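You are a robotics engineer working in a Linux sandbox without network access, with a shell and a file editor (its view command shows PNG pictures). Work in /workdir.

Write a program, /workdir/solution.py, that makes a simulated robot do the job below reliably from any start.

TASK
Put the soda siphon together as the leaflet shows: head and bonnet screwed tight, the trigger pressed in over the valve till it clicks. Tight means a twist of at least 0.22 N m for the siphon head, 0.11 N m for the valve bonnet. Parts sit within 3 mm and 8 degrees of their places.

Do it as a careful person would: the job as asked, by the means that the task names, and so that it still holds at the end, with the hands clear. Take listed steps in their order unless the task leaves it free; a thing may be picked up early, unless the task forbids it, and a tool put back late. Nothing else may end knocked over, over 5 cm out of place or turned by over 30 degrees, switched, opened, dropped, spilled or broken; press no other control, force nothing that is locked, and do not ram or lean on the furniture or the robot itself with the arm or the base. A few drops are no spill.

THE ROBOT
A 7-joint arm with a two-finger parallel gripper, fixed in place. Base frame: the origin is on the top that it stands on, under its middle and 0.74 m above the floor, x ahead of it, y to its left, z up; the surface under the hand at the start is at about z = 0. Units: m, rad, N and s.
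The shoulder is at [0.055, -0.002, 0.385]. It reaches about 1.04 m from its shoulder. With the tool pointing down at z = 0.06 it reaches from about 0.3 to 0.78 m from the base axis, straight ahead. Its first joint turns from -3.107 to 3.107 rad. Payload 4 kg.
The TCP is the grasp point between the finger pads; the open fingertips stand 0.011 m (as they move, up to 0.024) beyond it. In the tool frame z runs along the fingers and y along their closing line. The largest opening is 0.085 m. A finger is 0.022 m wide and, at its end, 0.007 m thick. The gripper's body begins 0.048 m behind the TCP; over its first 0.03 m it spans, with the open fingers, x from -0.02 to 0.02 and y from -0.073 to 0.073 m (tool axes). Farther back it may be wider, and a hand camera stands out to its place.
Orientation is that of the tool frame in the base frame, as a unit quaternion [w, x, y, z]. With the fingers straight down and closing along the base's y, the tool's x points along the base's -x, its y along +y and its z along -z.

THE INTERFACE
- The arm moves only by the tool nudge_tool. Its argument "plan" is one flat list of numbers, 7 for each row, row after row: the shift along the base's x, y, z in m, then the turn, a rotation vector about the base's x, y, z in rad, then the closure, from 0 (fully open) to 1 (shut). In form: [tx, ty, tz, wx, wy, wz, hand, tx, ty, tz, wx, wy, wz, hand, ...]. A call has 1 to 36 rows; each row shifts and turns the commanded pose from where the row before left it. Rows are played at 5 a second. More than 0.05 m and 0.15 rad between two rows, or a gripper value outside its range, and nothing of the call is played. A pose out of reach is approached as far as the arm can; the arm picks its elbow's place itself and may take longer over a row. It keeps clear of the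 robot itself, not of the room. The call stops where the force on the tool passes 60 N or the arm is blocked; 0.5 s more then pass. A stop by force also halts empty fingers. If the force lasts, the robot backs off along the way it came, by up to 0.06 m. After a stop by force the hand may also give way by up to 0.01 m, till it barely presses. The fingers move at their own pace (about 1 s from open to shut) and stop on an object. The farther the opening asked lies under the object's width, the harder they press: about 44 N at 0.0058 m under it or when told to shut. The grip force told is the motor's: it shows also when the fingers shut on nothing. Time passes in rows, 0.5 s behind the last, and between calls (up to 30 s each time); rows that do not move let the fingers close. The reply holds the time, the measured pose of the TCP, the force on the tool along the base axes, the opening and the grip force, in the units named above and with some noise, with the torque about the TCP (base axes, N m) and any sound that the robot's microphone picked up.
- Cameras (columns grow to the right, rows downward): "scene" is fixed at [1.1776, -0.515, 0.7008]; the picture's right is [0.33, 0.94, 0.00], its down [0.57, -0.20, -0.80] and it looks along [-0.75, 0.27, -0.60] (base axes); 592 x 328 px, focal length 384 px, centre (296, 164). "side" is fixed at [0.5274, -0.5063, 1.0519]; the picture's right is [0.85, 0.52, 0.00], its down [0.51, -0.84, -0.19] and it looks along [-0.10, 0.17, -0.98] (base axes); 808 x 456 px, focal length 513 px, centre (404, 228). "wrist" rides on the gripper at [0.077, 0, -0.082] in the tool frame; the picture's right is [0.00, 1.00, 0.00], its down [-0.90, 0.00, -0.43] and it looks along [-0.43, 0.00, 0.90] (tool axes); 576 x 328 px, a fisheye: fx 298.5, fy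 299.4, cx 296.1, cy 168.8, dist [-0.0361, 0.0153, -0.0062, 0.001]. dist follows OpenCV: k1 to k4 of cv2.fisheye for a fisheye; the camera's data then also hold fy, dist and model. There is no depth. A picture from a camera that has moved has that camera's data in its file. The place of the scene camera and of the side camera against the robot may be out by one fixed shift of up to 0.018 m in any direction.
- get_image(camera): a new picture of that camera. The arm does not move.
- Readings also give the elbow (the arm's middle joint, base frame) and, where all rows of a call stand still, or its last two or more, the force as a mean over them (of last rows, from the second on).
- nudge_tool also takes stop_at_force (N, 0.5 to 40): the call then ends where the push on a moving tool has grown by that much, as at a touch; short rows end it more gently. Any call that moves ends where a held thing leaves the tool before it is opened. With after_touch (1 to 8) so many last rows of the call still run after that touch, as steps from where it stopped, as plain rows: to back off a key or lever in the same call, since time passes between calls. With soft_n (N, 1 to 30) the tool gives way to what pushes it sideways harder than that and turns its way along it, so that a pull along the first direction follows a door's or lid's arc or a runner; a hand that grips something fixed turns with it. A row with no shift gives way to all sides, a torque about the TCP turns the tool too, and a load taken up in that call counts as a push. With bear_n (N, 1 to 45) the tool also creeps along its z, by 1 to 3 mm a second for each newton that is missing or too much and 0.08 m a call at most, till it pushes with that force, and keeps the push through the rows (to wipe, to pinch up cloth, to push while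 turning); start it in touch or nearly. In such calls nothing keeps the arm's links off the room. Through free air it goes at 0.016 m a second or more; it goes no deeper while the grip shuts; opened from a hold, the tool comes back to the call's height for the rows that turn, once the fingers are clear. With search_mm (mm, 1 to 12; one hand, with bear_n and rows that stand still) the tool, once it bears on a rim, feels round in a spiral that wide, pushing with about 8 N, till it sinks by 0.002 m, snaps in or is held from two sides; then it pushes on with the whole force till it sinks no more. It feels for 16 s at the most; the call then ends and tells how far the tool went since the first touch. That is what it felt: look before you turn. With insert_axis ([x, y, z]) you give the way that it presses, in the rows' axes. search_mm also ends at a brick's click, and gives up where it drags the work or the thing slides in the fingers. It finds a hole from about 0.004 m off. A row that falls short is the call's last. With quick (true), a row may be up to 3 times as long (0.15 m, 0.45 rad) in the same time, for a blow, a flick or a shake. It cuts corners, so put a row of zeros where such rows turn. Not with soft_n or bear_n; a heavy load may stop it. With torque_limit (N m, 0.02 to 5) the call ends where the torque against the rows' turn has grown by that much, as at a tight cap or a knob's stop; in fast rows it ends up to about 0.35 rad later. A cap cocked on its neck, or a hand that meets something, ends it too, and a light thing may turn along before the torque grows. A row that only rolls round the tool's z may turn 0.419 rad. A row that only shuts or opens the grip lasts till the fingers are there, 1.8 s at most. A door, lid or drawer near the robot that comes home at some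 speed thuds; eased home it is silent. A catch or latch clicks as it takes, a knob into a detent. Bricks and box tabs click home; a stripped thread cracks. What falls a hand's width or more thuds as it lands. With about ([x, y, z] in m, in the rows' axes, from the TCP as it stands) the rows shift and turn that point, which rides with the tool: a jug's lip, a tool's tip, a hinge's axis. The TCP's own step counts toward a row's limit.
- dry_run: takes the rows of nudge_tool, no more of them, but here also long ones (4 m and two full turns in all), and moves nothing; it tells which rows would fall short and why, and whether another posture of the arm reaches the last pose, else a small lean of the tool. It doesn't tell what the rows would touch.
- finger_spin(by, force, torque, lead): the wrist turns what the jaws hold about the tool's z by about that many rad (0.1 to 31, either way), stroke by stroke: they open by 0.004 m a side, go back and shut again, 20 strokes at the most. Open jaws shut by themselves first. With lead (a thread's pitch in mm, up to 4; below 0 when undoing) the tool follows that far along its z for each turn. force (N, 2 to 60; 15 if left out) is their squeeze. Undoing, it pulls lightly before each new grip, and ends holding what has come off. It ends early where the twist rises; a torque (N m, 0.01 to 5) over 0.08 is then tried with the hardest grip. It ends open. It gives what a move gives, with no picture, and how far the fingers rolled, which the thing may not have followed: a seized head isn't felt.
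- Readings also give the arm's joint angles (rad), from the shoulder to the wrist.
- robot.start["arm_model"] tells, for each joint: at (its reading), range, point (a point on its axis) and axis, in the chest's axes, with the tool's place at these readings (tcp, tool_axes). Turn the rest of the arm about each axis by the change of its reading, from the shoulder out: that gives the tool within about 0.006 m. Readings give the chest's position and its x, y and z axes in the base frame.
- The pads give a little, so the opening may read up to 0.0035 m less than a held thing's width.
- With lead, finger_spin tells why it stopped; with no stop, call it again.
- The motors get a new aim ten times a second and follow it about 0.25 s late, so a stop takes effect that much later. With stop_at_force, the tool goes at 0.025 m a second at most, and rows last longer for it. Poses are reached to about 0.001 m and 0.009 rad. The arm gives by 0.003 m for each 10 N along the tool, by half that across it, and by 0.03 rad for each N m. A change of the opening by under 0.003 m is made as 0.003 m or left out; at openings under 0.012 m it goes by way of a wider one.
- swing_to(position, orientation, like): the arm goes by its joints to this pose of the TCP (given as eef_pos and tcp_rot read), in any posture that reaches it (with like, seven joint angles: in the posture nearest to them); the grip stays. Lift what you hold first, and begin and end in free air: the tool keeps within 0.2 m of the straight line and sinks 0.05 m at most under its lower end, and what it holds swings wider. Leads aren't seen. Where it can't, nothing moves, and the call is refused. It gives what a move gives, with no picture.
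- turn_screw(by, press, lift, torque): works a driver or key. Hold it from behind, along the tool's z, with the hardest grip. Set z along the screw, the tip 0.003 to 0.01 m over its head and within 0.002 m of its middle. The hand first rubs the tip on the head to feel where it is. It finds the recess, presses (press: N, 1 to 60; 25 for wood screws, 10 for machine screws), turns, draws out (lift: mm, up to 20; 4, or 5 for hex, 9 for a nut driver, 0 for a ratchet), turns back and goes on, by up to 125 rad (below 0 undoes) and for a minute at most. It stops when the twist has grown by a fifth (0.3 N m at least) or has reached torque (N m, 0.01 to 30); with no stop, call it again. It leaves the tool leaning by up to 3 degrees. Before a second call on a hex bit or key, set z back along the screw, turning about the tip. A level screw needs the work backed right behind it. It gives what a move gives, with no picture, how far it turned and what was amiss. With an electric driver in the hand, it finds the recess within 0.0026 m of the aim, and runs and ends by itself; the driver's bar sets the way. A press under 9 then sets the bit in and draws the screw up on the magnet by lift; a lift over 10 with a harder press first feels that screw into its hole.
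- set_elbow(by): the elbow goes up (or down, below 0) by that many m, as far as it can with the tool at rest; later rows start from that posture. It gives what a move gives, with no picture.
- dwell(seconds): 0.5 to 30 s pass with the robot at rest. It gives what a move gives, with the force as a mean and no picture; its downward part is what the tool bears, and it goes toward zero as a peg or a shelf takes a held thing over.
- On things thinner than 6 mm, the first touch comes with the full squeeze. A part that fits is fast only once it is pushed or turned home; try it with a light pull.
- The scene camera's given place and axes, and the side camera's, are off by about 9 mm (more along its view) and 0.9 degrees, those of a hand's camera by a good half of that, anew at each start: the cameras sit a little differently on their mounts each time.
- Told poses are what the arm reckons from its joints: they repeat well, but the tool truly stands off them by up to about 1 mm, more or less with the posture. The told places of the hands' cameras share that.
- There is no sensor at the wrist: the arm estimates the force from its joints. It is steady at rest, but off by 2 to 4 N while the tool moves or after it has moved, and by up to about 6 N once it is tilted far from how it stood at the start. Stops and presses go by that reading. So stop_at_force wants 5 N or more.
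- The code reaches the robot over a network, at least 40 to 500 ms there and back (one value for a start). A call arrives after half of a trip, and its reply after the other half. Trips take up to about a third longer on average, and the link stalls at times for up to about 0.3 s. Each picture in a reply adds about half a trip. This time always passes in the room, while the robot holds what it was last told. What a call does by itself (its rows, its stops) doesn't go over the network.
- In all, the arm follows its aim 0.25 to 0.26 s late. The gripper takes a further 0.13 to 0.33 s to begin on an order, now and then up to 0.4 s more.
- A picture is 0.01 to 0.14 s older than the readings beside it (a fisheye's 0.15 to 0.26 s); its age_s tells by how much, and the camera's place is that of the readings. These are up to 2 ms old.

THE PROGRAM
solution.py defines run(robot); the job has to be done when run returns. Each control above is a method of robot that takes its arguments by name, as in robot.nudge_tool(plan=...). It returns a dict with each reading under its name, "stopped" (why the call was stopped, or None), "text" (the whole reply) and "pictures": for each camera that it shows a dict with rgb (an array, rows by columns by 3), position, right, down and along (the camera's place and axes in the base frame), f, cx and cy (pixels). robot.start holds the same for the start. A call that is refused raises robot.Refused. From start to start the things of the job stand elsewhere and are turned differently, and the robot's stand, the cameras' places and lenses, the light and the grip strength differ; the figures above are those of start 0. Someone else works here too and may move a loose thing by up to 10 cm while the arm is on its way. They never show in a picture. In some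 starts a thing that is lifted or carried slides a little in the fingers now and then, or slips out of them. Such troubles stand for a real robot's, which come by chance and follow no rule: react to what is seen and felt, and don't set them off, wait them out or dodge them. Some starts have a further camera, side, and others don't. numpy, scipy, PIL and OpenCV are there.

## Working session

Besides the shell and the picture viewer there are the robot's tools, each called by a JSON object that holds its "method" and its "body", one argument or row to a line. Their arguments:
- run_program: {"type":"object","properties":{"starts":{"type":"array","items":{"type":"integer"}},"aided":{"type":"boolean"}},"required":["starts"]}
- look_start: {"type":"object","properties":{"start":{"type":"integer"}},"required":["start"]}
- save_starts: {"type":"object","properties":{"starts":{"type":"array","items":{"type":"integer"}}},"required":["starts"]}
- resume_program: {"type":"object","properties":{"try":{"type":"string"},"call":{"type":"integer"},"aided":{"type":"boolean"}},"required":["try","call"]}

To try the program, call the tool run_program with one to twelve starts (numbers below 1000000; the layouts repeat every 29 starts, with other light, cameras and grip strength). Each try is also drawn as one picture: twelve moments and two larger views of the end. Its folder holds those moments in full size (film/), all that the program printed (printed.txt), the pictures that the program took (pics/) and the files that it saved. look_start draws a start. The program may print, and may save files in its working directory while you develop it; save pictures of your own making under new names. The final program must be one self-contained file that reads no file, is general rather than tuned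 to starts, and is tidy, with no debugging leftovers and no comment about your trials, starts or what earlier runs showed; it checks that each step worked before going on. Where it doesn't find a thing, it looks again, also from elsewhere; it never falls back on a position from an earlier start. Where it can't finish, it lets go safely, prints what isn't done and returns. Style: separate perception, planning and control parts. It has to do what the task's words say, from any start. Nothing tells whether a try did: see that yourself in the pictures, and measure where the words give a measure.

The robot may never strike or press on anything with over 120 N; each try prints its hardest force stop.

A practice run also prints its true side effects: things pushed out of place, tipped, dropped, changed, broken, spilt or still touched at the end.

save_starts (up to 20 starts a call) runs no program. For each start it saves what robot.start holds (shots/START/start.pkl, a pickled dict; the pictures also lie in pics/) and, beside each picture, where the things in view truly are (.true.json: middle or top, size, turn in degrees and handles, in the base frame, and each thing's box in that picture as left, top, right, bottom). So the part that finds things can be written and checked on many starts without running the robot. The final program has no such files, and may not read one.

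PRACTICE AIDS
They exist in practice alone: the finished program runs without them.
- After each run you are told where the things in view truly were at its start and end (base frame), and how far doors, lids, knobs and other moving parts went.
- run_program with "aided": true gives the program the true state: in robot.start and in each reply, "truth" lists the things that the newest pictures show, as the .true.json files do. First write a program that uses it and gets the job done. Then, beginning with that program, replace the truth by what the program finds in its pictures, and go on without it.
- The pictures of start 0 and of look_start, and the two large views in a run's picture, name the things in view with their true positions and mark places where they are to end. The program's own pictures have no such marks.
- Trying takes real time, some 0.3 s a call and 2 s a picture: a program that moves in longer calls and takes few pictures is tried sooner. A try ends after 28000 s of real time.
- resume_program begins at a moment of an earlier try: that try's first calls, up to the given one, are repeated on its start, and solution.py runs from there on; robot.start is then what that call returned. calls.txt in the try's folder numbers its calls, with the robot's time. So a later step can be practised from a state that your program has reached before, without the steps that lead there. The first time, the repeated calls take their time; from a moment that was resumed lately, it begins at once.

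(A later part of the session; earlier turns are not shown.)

```bash
cd /workdir && cat src/e1_arm.py src/e2_lookout.py
```

```text
# ----------------------------------------------------------------------------------------------
# Control
# ----------------------------------------------------------------------------------------------

class Setback(Exception):
    """A step went wrong in a way that another try may mend."""


class Dropped(Setback):
    """The held part left the fingers."""


class Lost(Setback):
    """A part wasn't found anywhere on the table."""


class Refusal(Setback):
    """The robot wouldn't make a move."""


class Arm:
    """The robot's moves, in absolute poses."""

    MOST_ROWS = 34
    STILL = np.zeros(6)

    def __init__(self, robot):
        self.robot, self.reading = robot, robot.start
        self.aim, self.opening = self.pose, self.width
        self.grip, self.last_drop = None, self.pose[:3, 3]
        self.clicked = False    # since the fingers last took hold of something

    @property
    def pose(self):
        w, x, y, z = self.reading["tcp_rot"]
        return pose(Rotation.from_quat([x, y, z, w]).as_matrix(), self.reading["eef_pos"])

    @property
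    def joints(self):
        return np.array(self.reading["joint angles"])

    @property
    def width(self):
        return min(self.reading["width"], FULL_OPENING)

    @property
    def stopped(self):
        return self.reading["stopped"] or ""

    @property
    def held(self):
        """The pose of the part in the hand."""
        return self.pose @ inverse(self.grip.tool)

    def grips(self, hold, tolerance):
        """Whether the fingers press on something about as wide as a hold."""
        return -tolerance < self.width - hold.width < 0.6 * tolerance and self.reading["grip_force"] > 1

    def _call(self, control, aim, **arguments):
        """Makes a move. Where the tool didn't get to its aim, the aim is where it is."""
        try:
            self.reading = control(**arguments)
        except self.robot.Refused as refusal:
            raise Refusal(f"the robot refused a move ({refusal})") from None
        self.clicked |= any(sound in str(self.reading.get("heard")) for sound in ("snap", "click"))
        self.aim = self.pose if separation(self.pose, aim) > 2 * MM or self.stopped else aim
        if self.grip and ("left the tool" in self.stopped or not self.grips(self.grip.hold, 5 * MM)):
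            self.last_drop, self.grip = apply(self.held, self.grip.part.shape.middle), None
            raise Dropped("it slipped out of the fingers")

    def play(self, steps, aim=None, **options):
        """Plays rows of shifts and turns at the present opening."""
        closure = float(np.clip(1 - self.opening / FULL_OPENING, 0, 1))
        plan = [float(number) for step in steps for number in (*step, closure)]
        self._call(self.robot.nudge_tool, self.aim if aim is None else aim, plan=plan, **options)

    def move(self, T, step=15 * MM, turn_step=0.1, **options):
        """Goes straight to a pose, by rows of about these lengths."""
        way = np.r_[T[:3, 3] - self.aim[:3, 3], rotvec_between(self.aim, T)]
        rows = max(np.linalg.norm(way[:3]) / step, np.linalg.norm(way[3:]) / turn_step)
        rows = int(np.clip(np.ceil(rows), 1, self.MOST_ROWS))
        self.play([way / rows] * rows + [self.STILL] * (not options), T, **options)

    def feel_to(self, T, step=2 * MM, force=6):
        """Goes toward a pose until it touches something. Tells how far short it ended."""
        way = unit(T[:3, 3] - self.aim[:3, 3])
        self.move(T, step, 0.03, stop_at_force=force)
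        return (T[:3, 3] - self.pose[:3, 3]) @ way

    def rise(self, height):
        self.move(shift(0, 0, height) @ self.aim, step=10 * MM)

    def roll(self, angle, step, **options):
        """Turns the downward tool on the spot, clockwise for an angle over 0. Tells how far it turned."""
        rows, wrist, yaw = int(np.ceil(abs(angle) / step)), self.joints[6], yaw_of(self.pose)
        for batch in np.array_split(range(rows), 1 + rows // self.MOST_ROWS):
            row = np.r_[0, 0, 0, self.aim[:3, 2] * angle / rows]
            self.play([row] * len(batch), turned(self.aim, row[3:] * len(batch)), **options)
            if self.stopped:
                break
        roughly = wrist - self.joints[6]
        return roughly + wrap(yaw - yaw_of(self.pose) - roughly)

    def bear_down(self, force, seconds, **options):
        self.play([self.STILL] * int(5 * seconds), bear_n=force, insert_axis=[0, 0, -1], **options)

    def press_to_click(self):
        """Bears down harder and harder until something has clicked."""
        for force in (12, 25, 38, 45):
            if not self.clicked:
                self.bear_down(force, 3)

    def spin(self, **arguments):
        self._call(self.robot.finger_spin, self.aim, **arguments)
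        self.aim, self.opening = self.pose, self.width

    def swing(self, T, like):
        """Goes to a pose by the joints. Tells whether the robot found a way. Where it is stopped, it goes back."""
        def go(goal, joints):
            x, y, z, w = Rotation.from_matrix(goal[:3, :3]).as_quat()
            self._call(self.robot.swing_to, goal, position=goal[:3, 3].tolist(), orientation=[w, x, y, z],
                       like=joints.tolist())

        start = self.pose, self.joints
        try:
            go(T, like)
        except Refusal:
            return False
        if self.stopped or separation(self.pose, T) > 4 * MM:
            go(*start)
            raise Setback("the arm met something on its way")
        return True

    def set_opening(self, opening):
        if abs(opening - self.opening) > 0.5 * MM:
            self.opening = opening
            self.play([self.STILL])

    def take(self, tool, hold, approach, skim=False):
        """Feels its way to a tool pose over the last stretch, and closes the fingers on a hold there.

        To skim, the fingertips first find the top under them, and close just above it.
        """
        self.clicked = False
        try:
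            self.move(tool @ shift(0, 0, -approach))
            if self.feel_to(tool, step=4 * MM) > 2.5 * MM:
                raise Setback("the fingers met something on their way to it")
            if skim:
                self.feel_to(shift(0, 0, -8 * MM) @ tool, step=0.8 * MM)
                self.move(shift(0, 0, 0.3 * MM + fingertip(hold.width) - fingertip(hold.opening)) @ self.pose)
            self.set_opening(hold.squeeze)
            if not self.grips(hold, 3.5 * MM):
                raise Setback(f"the fingers closed to {self.width / MM:.1f} mm on it")
        except Setback:
            self.withdraw(hold.opening)
            raise

    def withdraw(self, opening, way=-BACK_OFF * Z):
        """Lets go and leaves by a shift in the tool's frame."""
        self.grip = None
        self.set_opening(opening)
        self.move(self.aim @ shift(way), step=10 * MM)

    def withdraw_warily(self, opening, way):
        """The same, but where a finger snags, the hand goes back and opens wider."""
        self.grip, start = None, self.aim
        for wider in mm(0, 8):
            self.set_opening(opening + wider)
            if self.feel_to(start @ shift(way), step=5 * MM, force=7) < 10 * MM:
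                return
            self.move(start, step=5 * MM)
        self.withdraw(FULL_OPENING, way)

    @contextmanager
    def withdrawing(self, opening):
        """However the work within ends, the hand then lets go and backs off."""
        try:
            yield
        finally:
            self.withdraw(opening)

    def picture(self, camera):
        return self.robot.get_image(camera=camera)["pictures"][camera]


class Mover:
    """Takes the arm through free air along planned ways."""

    def __init__(self, arm, planner):
        self.arm, self.planner = arm, planner

    def rise_clear(self):
        """Takes the hand straight up, to above everything on the table."""
        self.arm.rise(max(0, 0.38 - self.arm.pose[2, 3]))

    def travel(self, T, posture=None):
        """Takes the tool to a pose. Where a swing is refused, it goes that stretch straight, or finds another way."""
        arm, planner = self.arm, self.planner
        if posture is None:
            found = planner.posture([T], arm.joints)
            if not found:
                raise Setback("a pose is out of reach")
            posture = found[1]
        goal, detour = planner.kinematics.solve(T, posture), False
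        for _ in range(5):
            steps = planner.path(arm.joints, goal, arm.width, arm.grip, detour)
            if steps is None:
                break
            for step, q in [*steps[:-1], (T, steps[-1][1] if steps else goal)]:
                if q is None or not arm.swing(step, q):
                    is_near = q is not None and separation(arm.pose, T) < 0.15
                    detour = not (is_near and self.go_straight(T)) and not self.go_straight(step)
                    if detour or q is not None:
                        break
            if separation(arm.pose, T) < 5 * MM:
                return
        raise Setback("no free way was found")

    def go_straight(self, T):
        """Takes the tool straight to a pose if that way is free. Tells whether it got there."""
        arm = self.arm
        if self.planner.is_line_free(arm.pose, T, arm.width, arm.grip):
            arm.move(T, step=20 * MM)
        return separation(arm.pose, T) < 5 * MM


class Lookout:
    """Takes the hand camera round, and keeps the world up to date with what it sees."""

    ASLANT, CLOSE, WIDE = (0.16, (0.7, 0.5, 0.9)), (0.18, (0.5, 0.3, 0.7)), (0.36, (0.25, 0.45))
    SURVEY = [(-0.27, -0.03), (0.27, -0.03)]
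    FARTHER = [(0, -0.14), (0, 0.1), (-0.3, 0.2), (0.3, 0.2), (-0.48, -0.1), (0.48, -0.1), (-0.5, 0.2), (0.5, 0.2)]

    def __init__(self, arm, mover, planner):
        self.arm, self.mover, self.planner, self.world = arm, mover, planner, planner.world
        self.finder, self.mount = Finder(self.world), np.eye(4)
        self.bench = None       # under the bottle, its y axis toward the wall

    def view(self):
        return View(self.arm.picture("wrist"), self.mount, Thing(finger_shape(self.arm.width), self.arm.pose))

    def views_from(self, poses):
        """A view from each of the tool poses that can be reached."""
        views = []
        for T in poses:
            with suppress(Setback):
                self.mover.travel(T)
                views.append(self.view())
        return views

    def look_at(self, target, gap, slants, count, skip=(), views=()):
        """Some views, and this many more of a point, from unlike directions; from farther off if need be."""
        arm, views = self.arm, list(views)
        for _ in range(count):
            others = [unit(view.eye - target) for view in views]
            choices = (self.planner.viewpoints(target, gap + more, slants, arm.joints, arm.width, others, skip)
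                       for more in (0, 0.05, 0.1, 0.16))
            for T, posture in (choice for ranked in choices for choice in itertools.islice(ranked, 3)):
                with suppress(Setback):
                    self.mover.travel(T, posture)
                    views.append(self.view())
                    break
        return views

    def look_round(self, middle, height, side_step=0):
        """Views down on a point, from all round it."""
        outward = atan2(middle[1], middle[0])
        yaws = np.radians([135, 45, -45, -135]) * (1 if self.arm.joints[6] > 0 else -1)
        return self.views_from(shift(*middle[:2], height) @ pointing_down(outward + yaw) @ shift(0, side * side_step, 0)
                               for yaw, side in zip(yaws, (1, -1, 1, -1)))

    def bottle_guesses(self):
        """Where the bottle seems to stand: in the first pictures, then in new ones to all sides from higher up."""
        def best(views):
            found = sorted((self.finder.fixture("bottle", [view]) for view in views), key=lambda pair: -pair[1])
            return spaced([thing.middle for thing, quality in found if quality > PLAUSIBLE], 0.1)

        start = self.arm.robot.start
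        yield from best(View(picture) for picture in start["pictures"].values())
        for yaw in circle(6):
            views = self.views_from([shift(*start["eef_pos"][:2], 0.45) @ pointing_down(yaw)])
            yield from best([*views, View(self.arm.picture("scene"))])

    def find_siphon(self):
        """Finds the bottle and its holder, and by them how the hand camera sits. Gives the views."""
        for guess in self.bottle_guesses():
            views = self.look_round(guess, 0.34, side_step=0.06)
            found = [(view, *self.finder.fixture("bottle", [view])) for view in views]
            places = {view: thing.pose[:3, 3] for view, thing, quality in found if quality > SURE}
            if len(places) >= 3:
                break
        else:
            raise Setback("the bottle wasn't found")
        middle = np.mean(list(places.values()), axis=0)
        self.mount = shift(np.mean([(middle - place) @ view.pose[:3, :3] for view, place in places.items()], axis=0))
        bottle = self.world.things["bottle"] = Thing(BOTTLE, shift(middle))
        self.mount = calibrate([bottle], views, self.mount, (6, 4, 3, 2, 1.5))
        holder = self.world.things["holder"] = self.finder.fixture("holder", views, [bottle.middle])[0]
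        self.mount = calibrate([bottle, holder], views, self.mount, (3, 2, 1.5, 1, 1))
        return views

    def find_leaflet(self, views):
        """Finds the leaflet: the tallest thing on the table, with the wall behind it."""
        bottle, table = self.world.things["bottle"], self.world.table
        for azimuth in circle(6):
            table.update(views, [])
            table.trace()
            leaflet, quality = self.finder.fixture("leaflet", views)
            if quality > SURE and table.outline is not None:
                self.world.things["leaflet"] = replace(leaflet, slack=4 * MM)
                self.world.unknown_below = BOTTLE.vertices[:, 2].max()
                self.place_wall()
                return
            views = views + self.views_from([shift(bottle.middle + 0.3 * Z) @ pointing_down(azimuth)])
        raise Setback("the leaflet wasn't found")

    def place_wall(self):
        """Puts the wall along the table's edge behind the leaflet."""
        things, table = self.world.things, self.world.table
        table.trace()
        normal = table.side_toward(things["leaflet"].pose[:3, 1])
        ground = np.vstack([table.outline[:, 0], apply(things["leaflet"].pose, LEAFLET.vertices)[:, :2]])
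        self.world.wall = normal, (ground @ normal[:2]).max()
        self.bench = shift(things["bottle"].pose[:3, 3]) @ turn(Z, atan2(-normal[0], normal[1]))

    def spots(self, offsets):
        """Places on the table at some offsets from the bottle, but for those at the robot's foot."""
        places = (apply(self.bench, [*offset, 0]) for offset in offsets)
        return [place for place in places if hypot(*place[:2]) > 0.2]

    def look_over(self, place):
        """Wide views of a place on the table."""
        views = self.look_at(place + 30 * MM * Z, *self.WIDE, 2, skip=[*PARTS, *BOARDS])
        self.world.table.update(views, [self.world.things["leaflet"]])
        return views

    def survey(self):
        """Finds everything on the table."""
        things = self.world.things
        views = self.find_siphon()
        self.find_leaflet(views)
        views += self.look_round(things["bottle"].middle, 0.205)
        for spot in self.spots(self.SURVEY):
            views += self.look_over(spot)
        self.place_wall()
        self.mount = calibrate([things["bottle"], things["holder"]], views, self.mount, (2, 1.5, 1, 1, 1))
        if edge_match(things["bottle"], views, [things["holder"]]) < 0.5:
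            raise Setback("the hand camera's pictures don't agree on the bottle")
        for spot in self.spots(self.FARTHER):
            if self.note_boards(views):
                break
            views += self.look_over(spot)
        for name in ("tube", "head", "trigger", "bonnet", "seal", "stem", "spring"):
            self.note(PARTS[name], views)
        self.world.unknown_below = 0

    def note_boards(self, views):
        """Puts the boards in the world, the surer one first so that it isn't taken for the other. True for both."""
        things = self.world.things
        for name in BOARDS:
            things.pop(name, None)
        for _ in BOARDS:
            found = {name: self.finder.fixture(name, views) for name in BOARDS if name not in things}
            name, (board, quality) = max(found.items(), key=lambda item: item[1][1])
            if quality < SURE:
                return False
            things[name] = replace(board, slack=2 * MM)
        return True

    def note(self, part, views, near=None, radius=0.15, avoid=()):
        """Puts a loose part in the world where it seems to lie, or takes it out. Gives the quality."""
        thing, quality = self.finder.part(part, views, near, radius, avoid)
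        self.world.things.pop(part.name, None)
        if quality > PLAUSIBLE:
            self.world.things[part.name] = replace(thing, slack=3 * MM)
        return quality

    def locate(self, part, loose):
        """Finds a loose part anew and exactly, and checks on the other loose ones round it.

        It looks first where the part was last known, then where it was last dropped, then all over the table.
        """
        things, mistakes = self.world.things, []
        spots = self.spots(self.SURVEY + self.FARTHER)
        last = things[part.name].middle if part.name in things else self.arm.last_drop
        for spot in [None, last * [1, 1, 0], *sorted(spots, key=lambda spot: distance(spot, last))]:
            if spot is not None:
                self.note(part, self.look_over(spot), avoid=mistakes)
            for _ in range(3):
                if part.name not in things:
                    break
                guess = things[part.name].middle
                views = self.look_at(guess, *self.CLOSE, 2, skip=(part.name, *BOARDS))
                if views and self.settle(part, views, guess):
                    self.refresh([other for other in loose if other is not part], views, guess)
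                    return things[part.name]
                if part.name not in things:
                    mistakes.append(guess)
        raise Lost("it wasn't found")

    def settle(self, part, views, guess):
        """Whether close views leave no doubt of where a part lies. If not, it is noted where it seems to be."""
        things = self.world.things
        quality = self.note(part, views, guess)
        if PLAUSIBLE < quality < SURE + 0.15 and distance(things[part.name].middle, guess) < 0.04:
            views = self.look_at(things[part.name].middle, *self.CLOSE, 1, (part.name, *BOARDS), views)
            quality = self.note(part, views, guess)
        if quality > SURE and distance(things[part.name].middle, guess) < 0.05:
            return True
        if self.note(part, views[-1:], guess) < SURE and part.name in things:
            del things[part.name]
        return False

    def refresh(self, parts, views, middle):
        """Checks on those of some parts that were lying near a point."""
        for part in parts:
            thing = self.world.things.get(part.name)
            if thing and distance(thing.middle, middle) < 0.12:
                clues = self.finder.clues(part.name, part.shape, views)
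                if clues.best_views(thing, 1) and clues.quality(clues.refine(thing.pose, FLAT)) < PLAUSIBLE:
                    self.note(part, views, thing.middle)

    def confirm(self, part):
        """The pose of a part that the hand is about to take, as seen from where the hand is."""
        known = self.world.things[part.name]
        clues = self.finder.clues(part.name, part.shape, [self.view()])
        seen = clues.refine(known.pose, np.array([1 * MM, 1 * MM, 0, 0, 0, 0.02]))
        is_there = clues.quality(seen) > PLAUSIBLE or edge_match(seen, clues.views, clues.screens) > 0.5
        if not is_there or distance(seen.middle, known.middle) > 4 * MM:
            raise Setback("it no longer lies where it was seen")
        self.world.things[part.name] = seen
        return seen.pose

    def held(self, view):
        """The part in the hand, where a view shows it."""
        arm = self.arm
        return self.finder.in_hand(arm.grip.part, arm.held, arm.pose @ shift(0, 0, fingertip(arm.width) - 6 * MM), view)

    def drift(self, name, views, screens=()):
        """How far a thing stands from its known place, as the hand sees it now."""
        thing = self.world.things[name]
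        screens = [*screens, *(other for other in self.world.things.values() if other is not thing)]
        spread = np.array([0.8 * MM, 0.8 * MM, 0.2 * MM, 0, 0, 0])
        return fit(thing, views, spread, (3, 2, 1.5, 1, 1), screens).middle - thing.middle

    def inspect(self, part, place):
        """Looks whether a part is on the siphon. Puts it in the world as it is seen there, or takes it out."""
        things, views, in_valve = self.world.things, [], part.name in ("stem", "spring")
        top = apply(place, part.shape.vertices[:, 2].max() * Z)
        for least in (SURE + 0.1, PLAUSIBLE):
            views = self.look_at(top, *self.ASLANT, 3 if in_valve else 2, list(things), views)
            if not views:
                raise Setback("the siphon can't be looked at")
            if part.name == "bonnet":
                self.refit_head(views)
            if in_valve:
                thing = self.finder.in_valve(part, place, views)
            else:
                thing = self.finder.on_siphon(part, place, views, least)
            if thing:
                things[part.name] = replace(thing, slack=0)
                return thing
        things.pop(part.name, None)
        return None

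    def refit_head(self, views):
        """Follows the head, which turns a little with the bottle in its holder."""
        things = self.world.things
        screens = [thing for name, thing in things.items() if name != "head"]
        spread = np.array([0.5 * MM, 0.5 * MM, 0, 0, 0, 0.1])
        guesses = [Thing(HEAD, things["head"].pose @ turn(Z, yaw), 0) for yaw in np.radians([0, -7, -14, -21, 7])]
        fits = [fit(guess, views, spread, (4, 3, 2, 1.5, 1, 1), screens, guess.pose) for guess in guesses]
        things["head"] = max(fits, key=lambda head: edge_match(head, views, screens))
```

```bash
cd /workdir && cat src/e3_job.py
```

```text
class Fitter:
    """Picks parts up and sets them into their places."""

    def __init__(self, arm, mover, lookout):
        self.arm, self.mover, self.lookout, self.world = arm, mover, lookout, lookout.world

    def pick(self, transfer):
        arm, grip, part = self.arm, transfer.grip, transfer.grip.part
        planned = self.world.things[part.name].pose
        arm.set_opening(grip.hold.opening)
        self.mover.travel(transfer.source @ grip.tool @ shift(0, 0, -BACK_OFF), transfer.pick_posture)
        source = self.lookout.confirm(part) @ inverse(planned) @ transfer.source
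        is_low = lowest_point(source @ grip.tool, grip.hold.width) < part.shape.lowest(source) + 4 * MM
        is_slight = grip.hold.width < 7 * MM or transfer.lift == DRAG_LIFT
        arm.take(source @ grip.tool, grip.hold, BACK_OFF - 10 * MM, skim=is_low and is_slight)
        arm.grip = replace(grip, tool=centred(inverse(source) @ arm.pose, grip.hold))
        del self.world.things[part.name]
        arm.rise(transfer.lift)

    def align(self, target, base):
        """The tool pose that has the held part at a target on a base, by a fresh look at both."""
        arm, part = self.arm, self.arm.grip.part
        view = self.lookout.view()
        held = self.lookout.held(view)
        arm.grip = replace(arm.grip, tool=inverse(held.pose) @ arm.pose)
        if part.name != "trigger":
            target = pose(turned(held.pose, rotvec_onto(held.pose[:3, 2], target[:3, 2]))[:3, :3], target[:3, 3])
        return shift(self.lookout.drift(base, [view], [held]) if base else 0 * Z) @ target @ arm.grip.tool

    def carry(self, transfer, rise, base):
        """Brings the held part over its target and lines it up. Gives the tool pose that sets it down."""
        arm = self.arm
        self.mover.travel(shift(0, 0, rise) @ transfer.target @ arm.grip.tool, transfer.place_posture)
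        for _ in range(3):
            tool = self.align(transfer.target, base)
            above = shift(0, 0, rise) @ tool
            correction = separation(above, arm.pose)
            arm.move(above, step=3 * MM, turn_step=0.04)
            if correction < 2 * MM:
                break
        return tool

    def let_go(self, on_siphon):
        arm, grip = self.arm, self.arm.grip
        self.world.things[grip.part.name] = Thing(grip.part.shape, arm.held, 0 if on_siphon else 3 * MM)
        withdraw = arm.withdraw_warily if grip.hold.overhung and on_siphon else arm.withdraw
        withdraw(grip.hold.loose, grip.way_out)

    def lay_down(self, transfer):
        """Sets the held part down on the table."""
        self.arm.feel_to(shift(0, 0, -0.5 * MM) @ self.carry(transfer, LAY_RISE, None))
        self.let_go(on_siphon=False)

    def drag(self, transfer):
        """Draws the held part along, just above the table, and sets it down."""
        arm = self.arm
        arm.feel_to(shift((transfer.target - transfer.source)[:3, 3]) @ arm.aim, step=5 * MM, force=8)
        arm.feel_to(shift(0, 0, -max(arm.grip.part.shape.lowest(arm.held), 1 * MM)) @ arm.aim)
        self.let_go(on_siphon=False)

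    def insert(self, transfer, base):
        """Lowers the held part onto a base, feeling round for the hole if it catches on the rim."""
        arm, part = self.arm, self.arm.grip.part
        is_trigger = part.name == "trigger"
        entered = part.highest - part.release if is_trigger else 4.5 * MM
        for search in (3, 4, 5):
            tool = self.carry(transfer, part.rise, base)
            short = arm.feel_to(shift(0, 0, -1 * MM) @ tool)
            if short > entered:
                short = arm.feel_to(shift(0, 0, -1 * MM) @ tool, force=7)
            if short > entered:
                arm.bear_down(8, 2, search_mm=search)
                short = arm.pose[2, 3] - tool[2, 3]
            if short < entered:
                if is_trigger:
                    arm.press_to_click()
                return self.let_go(on_siphon=True)
            arm.rise(tool[2, 3] + part.rise - arm.pose[2, 3])
        raise Setback("it doesn't go in")


class Fastener:
    """Presses and screws home the parts that have been set on the siphon, working from straight above."""

    WRIST_LIMIT = 2.75
    HEAD_PITCH = 2 * MM
    HEAD_LEAD = radians(22)     # how far a head turns past the yaw that it was started at

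    def __init__(self, arm, mover, lookout, handler):
        self.arm, self.mover, self.lookout, self.handler = arm, mover, lookout, handler
        self.planner, self.world = handler.planner, lookout.world
        self.head_started = False

    def come_over(self, point, opening, yaws, twist=0):
        """Brings the hand over a point, with room for a twist of the wrist. Gives the tool pose at the point."""
        arm, choices = self.arm, []
        for yaw in yaws:
            tool = shift(point) @ pointing_down(yaw)
            found = self.planner.posture([tool @ shift(0, 0, -BACK_OFF), tool], arm.joints)
            if found:
                choices.append((found[0] + 2 * max(0, abs(found[1][6] - twist) - self.WRIST_LIMIT), tool, found[1]))
        if not choices:
            raise Setback("it can't be reached from above")
        _, tool, posture = min(choices, key=lambda choice: choice[0])
        arm.set_opening(opening)
        self.mover.travel(tool @ shift(0, 0, -BACK_OFF), posture)
        return tool

    def press_seal(self):
        """Pushes the seal down the tube's spigot with both fingertips, one of them on its high side."""
        arm, opening, things = self.arm, 16.5 * MM, self.world.things
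        height = PARTS["seal"].seat + 2 * SEAL.half[2] + fingertip(opening)
        across = atan2(things["seal"].pose[1, 2], things["seal"].pose[0, 2]) + pi / 2
        tool = self.come_over([*things["bottle"].middle[:2], height], opening, across + circle(2))
        tool = shift(self.lookout.drift("bottle", [self.lookout.view()])) @ tool
        arm.move(shift(0, 0, 24 * MM) @ tool)
        if arm.feel_to(shift(0, 0, -2 * MM) @ tool, force=10) > 3.5 * MM:
            arm.bear_down(20, 2)
        arm.rise(BACK_OFF)

    def press_trigger(self):
        """Pushes on the trigger, over its peg, with the shut fingertips until it clicks."""
        arm, trigger = self.arm, self.world.things["trigger"]
        top = apply(trigger.pose, TRIGGER.vertices[:, 2].max() * Z)
        tool = self.come_over(top + fingertip(0) * Z, 0, yaw_of(trigger.pose) + circle(4))
        arm.move(shift(0, 0, 12 * MM) @ tool)
        arm.feel_to(shift(0, 0, -6 * MM) @ tool)
        arm.press_to_click()
        arm.rise(BACK_OFF)

    @cached_property
    def head_start(self):
        """The yaw to start the head at, so that it ends where the trigger can be brought to its socket."""
        things, trigger, yaws = self.world.things, PARTS["trigger"], circle(24)
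        side_up = np.sign(things["trigger"].pose[2, 1]) if "trigger" in things else 0
        axis, head = shift(*things["bottle"].pose[:2, 3], 0), things.get("head")
        costs = []
        for yaw in yaws:
            things["head"] = Thing(HEAD, axis @ shift(0, 0, PARTS["head"].seat) @ turn(Z, yaw), 0)
            socket = axis @ shift(0, 0, trigger.release) @ turn(Z, yaw) @ shift(TRIGGER_SOCKET)
            costs.append(self.handler.sideways_cost(trigger, socket, self.arm.joints))
        things["head"] = head
        total = 0
        for side, cost in ((1, np.array(costs)), (-1, np.roll(costs, 12))):
            total = total + (1 if side == side_up else 0.3) * (cost + 0.5 * (np.roll(cost, 1) + np.roll(cost, -1)))
        return yaws[total.argmin()] + self.HEAD_LEAD

    def head_grip(self):
        """Where the TCP is while the fingers have the head by its body."""
        return self.world.things["head"].pose[:3, 3] + (HEAD_BODY.low + fingertip(HEAD_BODY.width)) * Z

    def aim_head(self, angle):
        """Lifts the gripped head off its thread, turns it and sets it on again."""
        arm, head, seated = self.arm, self.world.things["head"], self.arm.aim
        arm.grip = Grip(PARTS["head"], HEAD_BODY, inverse(head.pose) @ arm.pose)
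        if arm.feel_to(shift(0, 0, 10 * MM) @ seated, force=12) < 3 * MM:
            head.pose = head.pose @ turn(Z, -arm.roll(angle, 0.13, torque_limit=0.6))
        arm.feel_to(pose(turned(arm.aim, rotvec_onto(arm.aim[:3, 2], -Z))[:3, :3], seated[:3, 3] - 1 * MM * Z))
        arm.grip = None

    def turn_head(self, angle, step, **options):
        """Turns the gripped head clockwise, stroke by stroke. Tells whether the twist stopped it."""
        arm, head = self.arm, self.world.things["head"]
        while angle > 0.05:
            room = self.WRIST_LIMIT + arm.joints[6]
            if room < min(angle, 1.0):
                tool = shift(self.head_grip()) @ pointing_down(yaw_of(arm.pose) + pi)
                arm.set_opening(HEAD_BODY.opening)
                arm.rise(26 * MM)
                arm.roll(-pi, 0.35)
                arm.take(tool, HEAD_BODY, 22 * MM)
                continue
            done = arm.roll(min(room, angle), step, **options)
            height = max(head.pose[2, 3] - self.HEAD_PITCH * done / (2 * pi), PARTS["head"].seat)
            head.pose = shift(*head.pose[:2, 3], height) @ turn(Z, yaw_of(head.pose) - done)
            if "torque" in arm.stopped:
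                return True
            if arm.stopped or done < 0.02:
                raise Setback(f"it doesn't turn ({arm.stopped})")
            angle -= done
        return False

    def screw_head(self):
        """Turns the head down until the twist rises, then slowly on until it is well tight."""
        arm, yaw = self.arm, yaw_of(self.world.things["head"].pose)
        amiss = 0 if self.head_started else wrap(yaw - self.head_start)
        arm.take(self.come_over(self.head_grip(), HEAD_BODY.opening, yaw + circle(2), amiss), HEAD_BODY, 22 * MM)
        with arm.withdrawing(HEAD_BODY.opening):
            if abs(amiss) > radians(9):
                self.aim_head(amiss)
            self.head_started = True
            for _ in range(4):
                if not self.turn_head(10 * pi, 0.13, bear_n=6, torque_limit=0.45):
                    break
                if self.turn_head(0.8, 0.03, torque_limit=0.6):
                    return
            raise Setback("it doesn't come tight")

    def screw_bonnet(self):
        """Starts the bonnet with a push, then spins it until the twist has stopped two calls running."""
        arm, bonnet = self.arm, self.world.things["bonnet"]
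        hold = PARTS["bonnet"].holds[0]
        point = bonnet.pose[:3, 3] + (hold.low + 2 * MM + fingertip(hold.width)) * Z
        arm.take(self.come_over(point, hold.opening, circle(8), pi), hold, 22 * MM)
        with arm.withdrawing(hold.opening):
            arm.roll(min(pi, self.WRIST_LIMIT + arm.joints[6]), 0.13, bear_n=6, torque_limit=0.45)
            stops = 0
            for _ in range(6):
                arm.spin(by=8, force=15, torque=0.18, lead=1)
                stops = stops + 1 if "torque" in arm.stopped else 0
                if stops == 2:
                    return
            raise Setback("it doesn't come tight")


class Job:
    """The steps of the leaflet."""

    TRIES, SEARCHES = 12, 2
    AWKWARD = 4.5               # the cost of a transfer over which a way by the table may be the safer one

    def __init__(self, robot):
        self.arm, self.world = Arm(robot), World()
        self.planner = Planner(Kinematics(robot.start), self.world)
        self.mover, self.handler = Mover(self.arm, self.planner), Handler(self.planner)
        self.lookout = Lookout(self.arm, self.mover, self.planner)
        self.fitter = Fitter(self.arm, self.mover, self.lookout)
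        self.fastener = Fastener(self.arm, self.mover, self.lookout, self.handler)
        self.loose, self.failed_picks = list(PARTS.values()), 0

    @property
    def base(self):
        """What the next part goes onto."""
        return "bottle" if PARTS["head"] in self.loose else "head"

    def place_of(self, part, height):
        T = self.world.things[self.base].pose
        upright = shift(*T[:2, 3], height) @ turn(Z, yaw_of(T))
        return upright @ shift(TRIGGER_SOCKET) if part.name == "trigger" else upright

    def assemble(self):
        self.mover.rise_clear()
        self.lookout.survey()
        for part in PARTS.values():
            self.mount(part)
            self.loose.remove(part)

    def mount(self, part):
        """Fits a part. Each round begins with where the part is seen to be, and takes it on from there."""
        fasten = {"seal": self.fastener.press_seal, "head": self.fastener.screw_head,
                  "bonnet": self.fastener.screw_bonnet, "trigger": self.fastener.press_trigger}.get(part.name)
        is_screwed = part.name in ("head", "bonnet")
        at_siphon, fastenings, searches = False, 0, 0
        for _ in range(self.TRIES):
            try:
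                if self.arm.grip:
                    self.put_aside()
                    at_siphon = False
                state = self.state_of(part) if at_siphon else "loose"
                is_fast = self.arm.clicked if part.name == "trigger" else fastenings or not is_screwed
                if state == "home" and is_fast:
                    return
                at_siphon = True
                if fasten and state in ("home", "set on") and (is_screwed or fastenings < 2):
                    fasten()
                    fastenings += 1
                else:
                    fastenings = 0
                    self.bring(part, seen=state != "loose")
            except Setback as setback:
                print(f"The {part.name}: {setback}.")
                at_siphon = self.may_be_on_siphon(part, setback)
                searches += isinstance(setback, Lost)
                if searches == self.SEARCHES:
                    break
        raise Setback(f"the {part.name} couldn't be fitted")

    def may_be_on_siphon(self, part, setback):
        """Whether a part was last known near the siphon's top, or is lost altogether."""
        thing = self.world.things.get(part.name)
        if thing is None and not isinstance(setback, Dropped):
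            return True
        last = thing.middle if thing else self.arm.last_drop
        return last[2] > 0.1 and distance(last[:2], self.place_of(part, 0)[:2, 3]) < 0.08

    def state_of(self, part):
        """Whether a part is home on the siphon, only set on it, askew on it or loose."""
        seat, known = self.place_of(part, part.seat), self.world.things.get(part.name)
        if known and part.name == "head":
            seat = pose(turn(Z, yaw_of(known.pose))[:3, :3], seat[:3, 3])
        thing = self.lookout.inspect(part, seat)
        if thing is None:
            return "loose"
        above_neck = max(0, PARTS["tube"].entry - part.seat) * Z * (part.name == "tube")
        offset, tilt = apply(thing.pose, above_neck) - apply(seat, above_neck), tilt_of(thing.pose)
        if hypot(*offset[:2]) > 3.5 * MM or tilt > part.most_lean or thing.pose[2, 3] > part.highest:
            return "askew"
        if part.name not in ("seal", "trigger"):
            upright = thing.pose[:3, 3] if part.name == "head" else seat[:3, 3] + offset[2] * Z
            self.world.things[part.name] = Thing(part.shape, shift(upright) @ turn(Z, yaw_of(thing.pose)), 0)
        return "home" if offset[2] < 2 * MM and tilt < radians(7) else "set on"

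    def bring(self, part, seen):
        """Takes a part to its place on the siphon, by way of the table if no one grip does for both ends."""
        for _ in range(5):
            thing = self.world.things[part.name] if seen else self.lookout.locate(part, self.loose)
            transfer, put = self.next_move(part, thing.pose)
            try:
                self.fitter.pick(transfer)
                self.failed_picks = 0
                if put is None:
                    return self.fitter.insert(transfer, "bonnet" if part.name == "trigger" else self.base)
                put(transfer)
            except Setback as setback:
                if not isinstance(setback, Dropped):
                    self.handler.misses[transfer.grip.style] += 1
                    self.failed_picks += self.arm.grip is None
                raise
            seen = False
        raise Setback("it doesn't come to lie so that it can be fitted")

    def next_move(self, part, source):
        """The transfer to make next, and how to put the part on the table unless it goes right onto the siphon."""
        handler, place, near = self.handler, self.place_of(part, part.release), self.arm.joints
        if part.name == "head":
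            place = shift(place[:3, 3]) @ turn(Z, self.fastener.head_start)
        yaws = circle(1 if part.name == "trigger" else 24)
        targets = np.array([place @ turn(Z, yaw) for yaw in yaws])
        direct = handler.transfer(part, source, targets, 0.4 * (yaws > 0) * (part.name == "head"), part.rise, near)
        moves = [(direct.cost, direct, None)] if direct else []
        if (not direct or direct.cost > self.AWKWARD) and (spots := self.free_spots(part)):
            stopover = handler.stopover(part, source, spots, targets, part.rise, near)
            moves += [(stopover.cost + 0.5, stopover, self.fitter.lay_down)] if stopover else []
        if (not moves or self.failed_picks % 3 == 2) and part.shape.lowest(source) < 1.5 * BOARD_TOP:
            dragging = handler.dragging(part, source, near)
            moves += [(0, dragging, self.fitter.drag)] if dragging else []
        if not moves:
            raise Setback("no way was found to take it")
        return min(moves, key=lambda move: move[0])[1:]

    def free_spots(self, part):
        """Places on the bare table, well within reach and away from its edge, with room for a part and the hand."""
        world, table = self.world, self.world.table
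        spots = [radius * heading(azimuth)
                 for radius in np.arange(0.36, 0.68, 0.03) for azimuth in np.arange(-1.6, 1.6, 0.06)]
        spots = [spot for spot in spots if table.depth(spot) > 0.07 and world.room_at(spot, part) > 0.04
                 and table.bare_share(spot, 0.06) > 0.85]
        return spaced(sorted(spots, key=lambda spot: -world.openness(spot, part)), 0.1)[:3]

    def put_aside(self):
        """Lays the held part down on a free spot."""
        spots = self.free_spots(self.arm.grip.part)
        transfer = spots and self.handler.laying(self.arm.grip, spots, self.arm.joints)
        if not transfer:
            raise Setback("no way was found to lay it down")
        self.fitter.lay_down(transfer)

    def leave(self):
        """Lays down whatever is held, and takes the hand clear."""
        if self.arm.grip:
            with suppress(Setback):
                self.put_aside()
        if self.arm.grip:
            with suppress(Setback), self.arm.withdrawing(self.arm.grip.hold.opening):
                self.arm.feel_to(shift(0, 0, -self.arm.grip.part.shape.lowest(self.arm.held)) @ self.arm.aim, 8 * MM)
        with suppress(Setback):
            self.mover.rise_clear()


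def run(robot):
    job = Job(robot)
    try:
        job.assemble()
        print("The siphon is put together.")
    except Setback as setback:
        print(f"Not finished: {setback}. Still to be fitted: {', '.join(part.name for part in job.loose)}.")
    job.leave()
```

```bash
cd /workdir && cat dev/trace.py dev/drops.py dev/logs.py; cat tmp/c.py tmp/t.py tmp/v.py; ls runs | tail -15; ls -la runs/038_start54
```

```text
# ---- development tracing (not part of the final program) ----
import pickle, time, traceback
_N={'dip tube':'tube','neck seal':'seal','siphon head':'head','valve stem':'stem','valve spring':'spring','valve bonnet':'bonnet','siphon trigger':'trigger','siphon bottle':'bottle','leaflet':'leaflet'}
_LOG=[]; _TRUTH={}; _J=[None]; _TAG=['']; _CALLS=[0]; _OUT=[]; _FULL=[]
np.set_printoptions(precision=1,suppress=True,linewidth=200)
def _p(*a): _OUT.append(' '.join(map(str,('[%d %ds]'%(_CALLS[0],_J[0].arm.reading['clock']),*a))))
class _Robot:
    def __init__(s,r): s._r=r; s.start=r.start; s.Refused=r.Refused
    def __getattr__(s,n):
        f=getattr(s._r,n)
        def g(**k):
            try: r=f(**k)
            except s._r.Refused as e: _p('REFUSED',n,str(e)[:10],'moved',np.round(k.get('like',[]),2).tolist(),'from',_J[0].arm.joints.round(2).tolist()); raise
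            _CALLS[0]+=1
            if n=='get_image':
                T={_N.get(t['name'],t['name']):t for t in r.get('truth') or []}
                _TRUTH.update({m:dict(t,at=len(_LOG)) for m,t in T.items()}); j=_J[0]
                _LOG.append(dict(pic=r['pictures'][k['camera']],cam=k['camera'],tool=j.arm.pose,q=j.arm.joints,width=j.arm.width,T=T,tag=_TAG[0],call=_CALLS[0],mount=j.lookout.mount,wall=j.world.wall,bench=j.lookout.bench,outline=j.world.table.outline,
                    things={m:(t.pose.copy(),t.slack) for m,t in j.world.things.items()},grip=j.arm.grip and (j.arm.grip.part.name,j.arm.grip.tool)))
            else:
                extra=[l[:110] for l in r['text'].split('\n') if l.startswith(('heard','stopped','fingers rolled','the tool went'))]
                opts={a:b for a,b in k.items() if a not in('plan','position','orientation','like','insert_axis')}
                _FULL.append(dict(call=_CALLS[0],n=n,k=k,tag=_TAG[0],r={a:b for a,b in r.items() if a not in('pictures','truth')}))
                if extra or (opts and 'stop_at_force' not in opts):
                    _J[0].arm.reading=r; _p('   ',_TAG[0],n[:5],','.join('%s=%s'%(a[:6],b) for a,b in opts.items()),np.array(r['eef_pos'])*1000,'F',r['contact_force'],'tz',r['wrist_torque'][2],'w%.1f'%(r['width']*1000),[e.split(';')[0].replace('the force on the tool changed by as much as was asked','force').replace('the torque grew by the amount asked','torque') for e in extra])
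            return r
        return g
def _err(name,T):
    t=_TRUTH.get(name)
    if not t: return ''
    sh=PARTS[name].shape if name in PARTS else FIXTURES[name]
    return 'err%s tilt %.0f/%d%s%s'%((apply(T,sh.middle)-t['centre'])*1000,np.degrees(tilt_of(T)),t['tilt'],' yaw %.0f/%d'%(np.degrees(yaw_of(T)),t['yaw']) if name in('head','trigger') else '','' if t['at']==len(_LOG)-1 else ' (old)')
def _wrap(cls,name,show=None):
    f=getattr(cls,name)
    def g(self,*a,**k):
        old=_TAG[0]; _TAG[0]=name+(':'+a[0].name if a and isinstance(a[0],Part) else ''); t0=time.process_time()
        try: r=f(self,*a,**k)
        except Setback as e:
            if not getattr(e,'told',0): _p('SETBACK in',name,e); e.told=1
            raise
        finally: _TAG[0]=old
        if show:
            m=show(self,r,*a,**k)
            if m: _p(name,m,*(['cpu %.0f'%(time.process_time()-t0)] if time.process_time()-t0>5 else []))
        return r
    setattr(cls,name,g)
_Q=[]
def _quality(self,thing,f=Clues.quality):
    _Q.append(f(self,thing)); return _Q[-1]
Clues.quality=_quality
_wrap(Lookout,'survey',lambda s,r:'mount %s %s missing %s'%(s.mount[:3,3]*1000,_err('bottle',s.world.things['bottle'].pose),[n for n in [*PARTS,*BOARDS] if n not in s.world.things]))
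_wrap(Lookout,'note',lambda s,r,p,v,*a,**k:'%s q%.2f n%d %s'%(p.name,r,len(v),_err(p.name,s.world.things[p.name].pose) if p.name in s.world.things else '-') if len(v)<8 or r<1 else '')
_wrap(Lookout,'locate',lambda s,r,p,l:'%s at %s'%(p.name,r.middle*1e3))
_wrap(Lookout,'confirm',lambda s,r,p:'q%.2f %s'%(_Q[-1],_err(p.name,r)))
def _held(s,r,v):
    a=s.arm; d=inverse(a.pose)@r.pose@a.grip.tool; c=(r.middle-apply(a.held,r.shape.middle))@a.pose[:3,:3]
    return '%s moved %s rot %s e%.2f %s'%(a.grip.part.name,c*1000,np.degrees(rotvec_between(np.eye(4),d)),edge_match(r,[v]),_err(a.grip.part.name,r.pose))
_wrap(Lookout,'held',_held)
_wrap(Lookout,'drift',lambda s,r,n,*a:'%s %s'%(n,r*1000))
_wrap(Lookout,'inspect')
_wrap(Lookout,'refit_head',lambda s,r,v:_err('head',s.world.things['head'].pose))
def _sip(s,r,p,e,v,least):
    q=s.clues(p.name,p.shape,v,True).quality(r) if r else _Q[-1]
    return '%s q%.2f '%(p.name,q)+('off %s %s'%((r.pose-e)[:3,3]*1000,_err(p.name,r.pose)) if r else 'NONE')
_wrap(Finder,'on_siphon',_sip)
_wrap(Job,'state_of',lambda s,r,p:'%s %s'%(p.name,r))
_wrap(Handler,'transfer',lambda s,r,p,*a,**k:'%s '%p.name+('a%.0f back%.0f up%.0f tilt%.0f g%.1f c%.1f'%(np.degrees(r.grip.style[0]),r.grip.style[1]*1e3,r.grip.style[2]*1e3,np.degrees(pi-tilt_of(r.source@r.grip.tool)),r.grip.cost,r.cost) if r else 'NONE'))
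_wrap(Handler,'stopover',lambda s,r,p,*a:'up %s'%r.target[2,:3] if r else 'NONE')
_wrap(Fitter,'pick',lambda s,r,t:'w%.1f f%.0f'%(s.arm.width*1000,s.arm.reading['grip_force']))
_wrap(Fitter,'let_go'); _wrap(Mover,'go_straight',lambda s,r,*a:'REFUSED -> %s'%r); _wrap(Planner,'path',lambda s,r,*a:'' if r is not None else 'NONE')
_wrap(Fitter,'insert',lambda s,r,t,*a:'z%.1f'%(s.world.things[t.grip.part.name].pose[2,3]*1000))
_wrap(Fastener,'aim_head',lambda s,r,a:'by %.0f'%np.degrees(a)); _wrap(Fastener,'screw_head',lambda s,r:'wanted %.0f'%np.degrees(wrap(s.head_start-s.HEAD_LEAD)))
for _n in ('press_seal','screw_bonnet','press_trigger'): _wrap(Fastener,_n)
for _n in ('bring','put_aside'): _wrap(Job,_n)
_wrap(Fitter,'lay_down'); _wrap(Fitter,'drag')
_wrap(Handler,'dragging',lambda s,r,p,*a:'lean%.0f w%.0f g%.1f c%.1f by %s'%(np.degrees(r.grip.style[0]),r.grip.hold.width*1e3,r.grip.cost,r.cost,(r.target-r.source)[:2,3]*1e3) if r else 'NONE')
_init=Job.__init__
def _newinit(self,robot): _J[0]=self; _init(self,robot)
Job.__init__=_newinit
_run=run
def run(robot):
    try: _run(_Robot(robot))
    except Exception: print(traceback.format_exc()[-1200:])
    finally:
        pickle.dump(_LOG,open('log.pkl','wb')); pickle.dump((_FULL,{a:b for a,b in robot.start.items() if a!='pictures'}),open('calls.pkl','wb')); open('trace.txt','w').write('\n'.join(_OUT)+'\n')


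# ---- practice only: lets parts fall, to exercise the recovery ----
_DROPPED=set(); _RNG=[None]; _swing=Arm.swing
def _dropping_swing(self,T,like):
    if _RNG[0] is None: _RNG[0]=np.random.default_rng(int(self.robot.start['pictures']['scene']['rgb'].sum()))
    ok=_swing(self,T,like)
    if ok and self.grip and self.grip.part.name not in _DROPPED and _RNG[0].random()<{'head':.1,'tube':.12}.get(self.grip.part.name,.25):
        _DROPPED.add(self.grip.part.name); _p('INJECTED drop',self.grip.part.name,self.pose[:3,3]*1000)
        self.set_opening(self.grip.hold.width+12*MM)
    return ok
Arm.swing=_dropping_swing
_mount=Job.mount
def _going_on(self,part):
    try: _mount(self,part)
    except Setback as e:
        print('GAVE UP',part.name)
        if part.name in('head','tube'): raise
Job.mount=_going_on
import sys,glob,pickle,json,time,os,copy; sys.path[:0]=['/workdir/tmp','/workdir/dev']
from data import *
ALL={**{n:p.shape for n,p in PARTS.items()},**FIXTURES,'stand':STAND}
def rlog(run):
    L=pickle.load(open(glob.glob(f'/workdir/runs/{run}*/log.pkl')[0],'rb'))
    m=L[-1]['mount']
    for i,e in enumerate(L):
        e['i']=i; e['view']=View(e['pic'],m if e['cam']=='wrist' else None,Thing(finger_shape(e['width']),e['tool']) if e['cam']=='wrist' else None)
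    return L
def world_of(e):
    w=World(); w.unknown_below=0; w.things={n:Thing(ALL[n],T,s) for n,(T,s) in e['things'].items()}; return w
def label(im,t):
    cv2.putText(im,t,(3,14),0,0.45,(0,0,0),3); cv2.putText(im,t,(3,14),0,0.45,(255,255,255),1); return im
def raw(e): return label(e['pic']['rgb'][...,::-1].copy(),'%d c%d %s'%(e['i'],e['call'],e['tag']))
import sys; sys.path[:0]=['dev','tmp']
from logs import *
C,S=pickle.load(open(glob.glob(f'runs/{sys.argv[1]}*/calls.pkl')[0],'rb'))
np.set_printoptions(precision=1,suppress=True)
for c in C:
    if int(sys.argv[2])<=c['call']<=int(sys.argv[3]):
        r=c['r']; w,x,y,z=r['tcp_rot']; T=pose(Rotation.from_quat([x,y,z,w]).as_matrix(),r['eef_pos'])
        k={a:b for a,b in c['k'].items() if a not in('plan','position','orientation','like','insert_axis')}
        if len(sys.argv)>4 and sys.argv[4]=='o' and not k: continue
        print(c['call'],c['n'][:5],len(c['k'].get('plan',[]))//7,list(k.values()),T[:3,3]*1000,'yaw %.0f tilt %.0f q7 %.2f w%.1f g%.0f'%(np.degrees(yaw_of(T)),180-np.degrees(tilt_of(T)),r['joint angles'][6],r['width']*1e3,r['grip_force']),r['contact_force'],r['wrist_torque'][2],(r['stopped'] or '')[:30])
import sys; sys.path[:0]=['dev','tmp']
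from logs import *
# usage: t.py RUN [names]  : changes of the true places over the pictures
L=rlog(sys.argv[1]); last={}
for e in L:
    for n,t in e['T'].items():
        if len(sys.argv)>2 and n not in sys.argv[2].split(','): continue
        v=np.r_[np.array(t['centre'])*1e3,t['yaw'],t['tilt']]; k=(n,v[2]>25) if n=='parts board' else n
        if k not in last or np.abs(v-last[k]).max()>2.5: print(e['call'],e['tag'],n,v.round().astype(int).tolist()); last[k]=v
import sys; sys.path[:0]=['dev','tmp']
from logs import *
# usage: v.py RUN name:index ...   (overlay of the world's thing, or raw:index)
L=rlog(sys.argv[1]); ims=[]
for a in sys.argv[2:]:
    n,i=a.split(':'); e=L[int(i)] if i[0]!='c' else min(L,key=lambda e:abs(e['call']-int(i[1:])))
    if n=='raw': ims.append(raw(e)); continue
    w=world_of(e); t=w.things.get(n) or Thing(ALL[n],e['tool']@inverse(e['grip'][1]))
    ims.append(label(overlay(e['view'],[t],size=328,half=max(.025,1.2*t.shape.radius)),'%d c%d %s'%(e['i'],e['call'],e['tag'])))
H=328; rows=[[]]
for im in ims:
    if sum(x.shape[1] for x in rows[-1])+im.shape[1]>1750: rows.append([])
    rows[-1].append(im)
W=max(sum(x.shape[1] for x in r) for r in rows)
cv2.imwrite('tmp/m1.png',np.vstack([np.hstack(r+[np.zeros((H,W-sum(x.shape[1] for x in r),3),np.uint8)]) for r in rows]))
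035_start48
036_start44
037_start44
038_start46
038_start47
038_start49
038_start50
038_start51
038_start52
038_start53
038_start54
038_start55
038_start56
038_start57
038_start58
total 31304
drwxr-xr-x   4 agent agent     4096 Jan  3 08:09 .
drwxr-xr-x 115 agent agent     4096 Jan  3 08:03 ..
-rw-r--r--   1 agent agent   104688 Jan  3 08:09 calls.pkl
-rw-r--r--   1 agent agent     2817 Jan  1  1970 calls.txt
drwxr-xr-x   2 agent agent     4096 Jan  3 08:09 film
-rw-r--r--   1 agent agent  1526149 Jan  1  1970 film.png
-rw-r--r--   1 agent agent 30250215 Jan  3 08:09 log.pkl
drwxr-xr-x   2 agent agent     4096 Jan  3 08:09 pics
-rw-r--r--   1 agent agent     1228 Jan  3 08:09 printed.txt
-rw-r--r--   1 agent agent   135217 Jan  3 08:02 solution.py
-rw-r--r--   1 agent agent     1634 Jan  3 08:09 trace.txt
```

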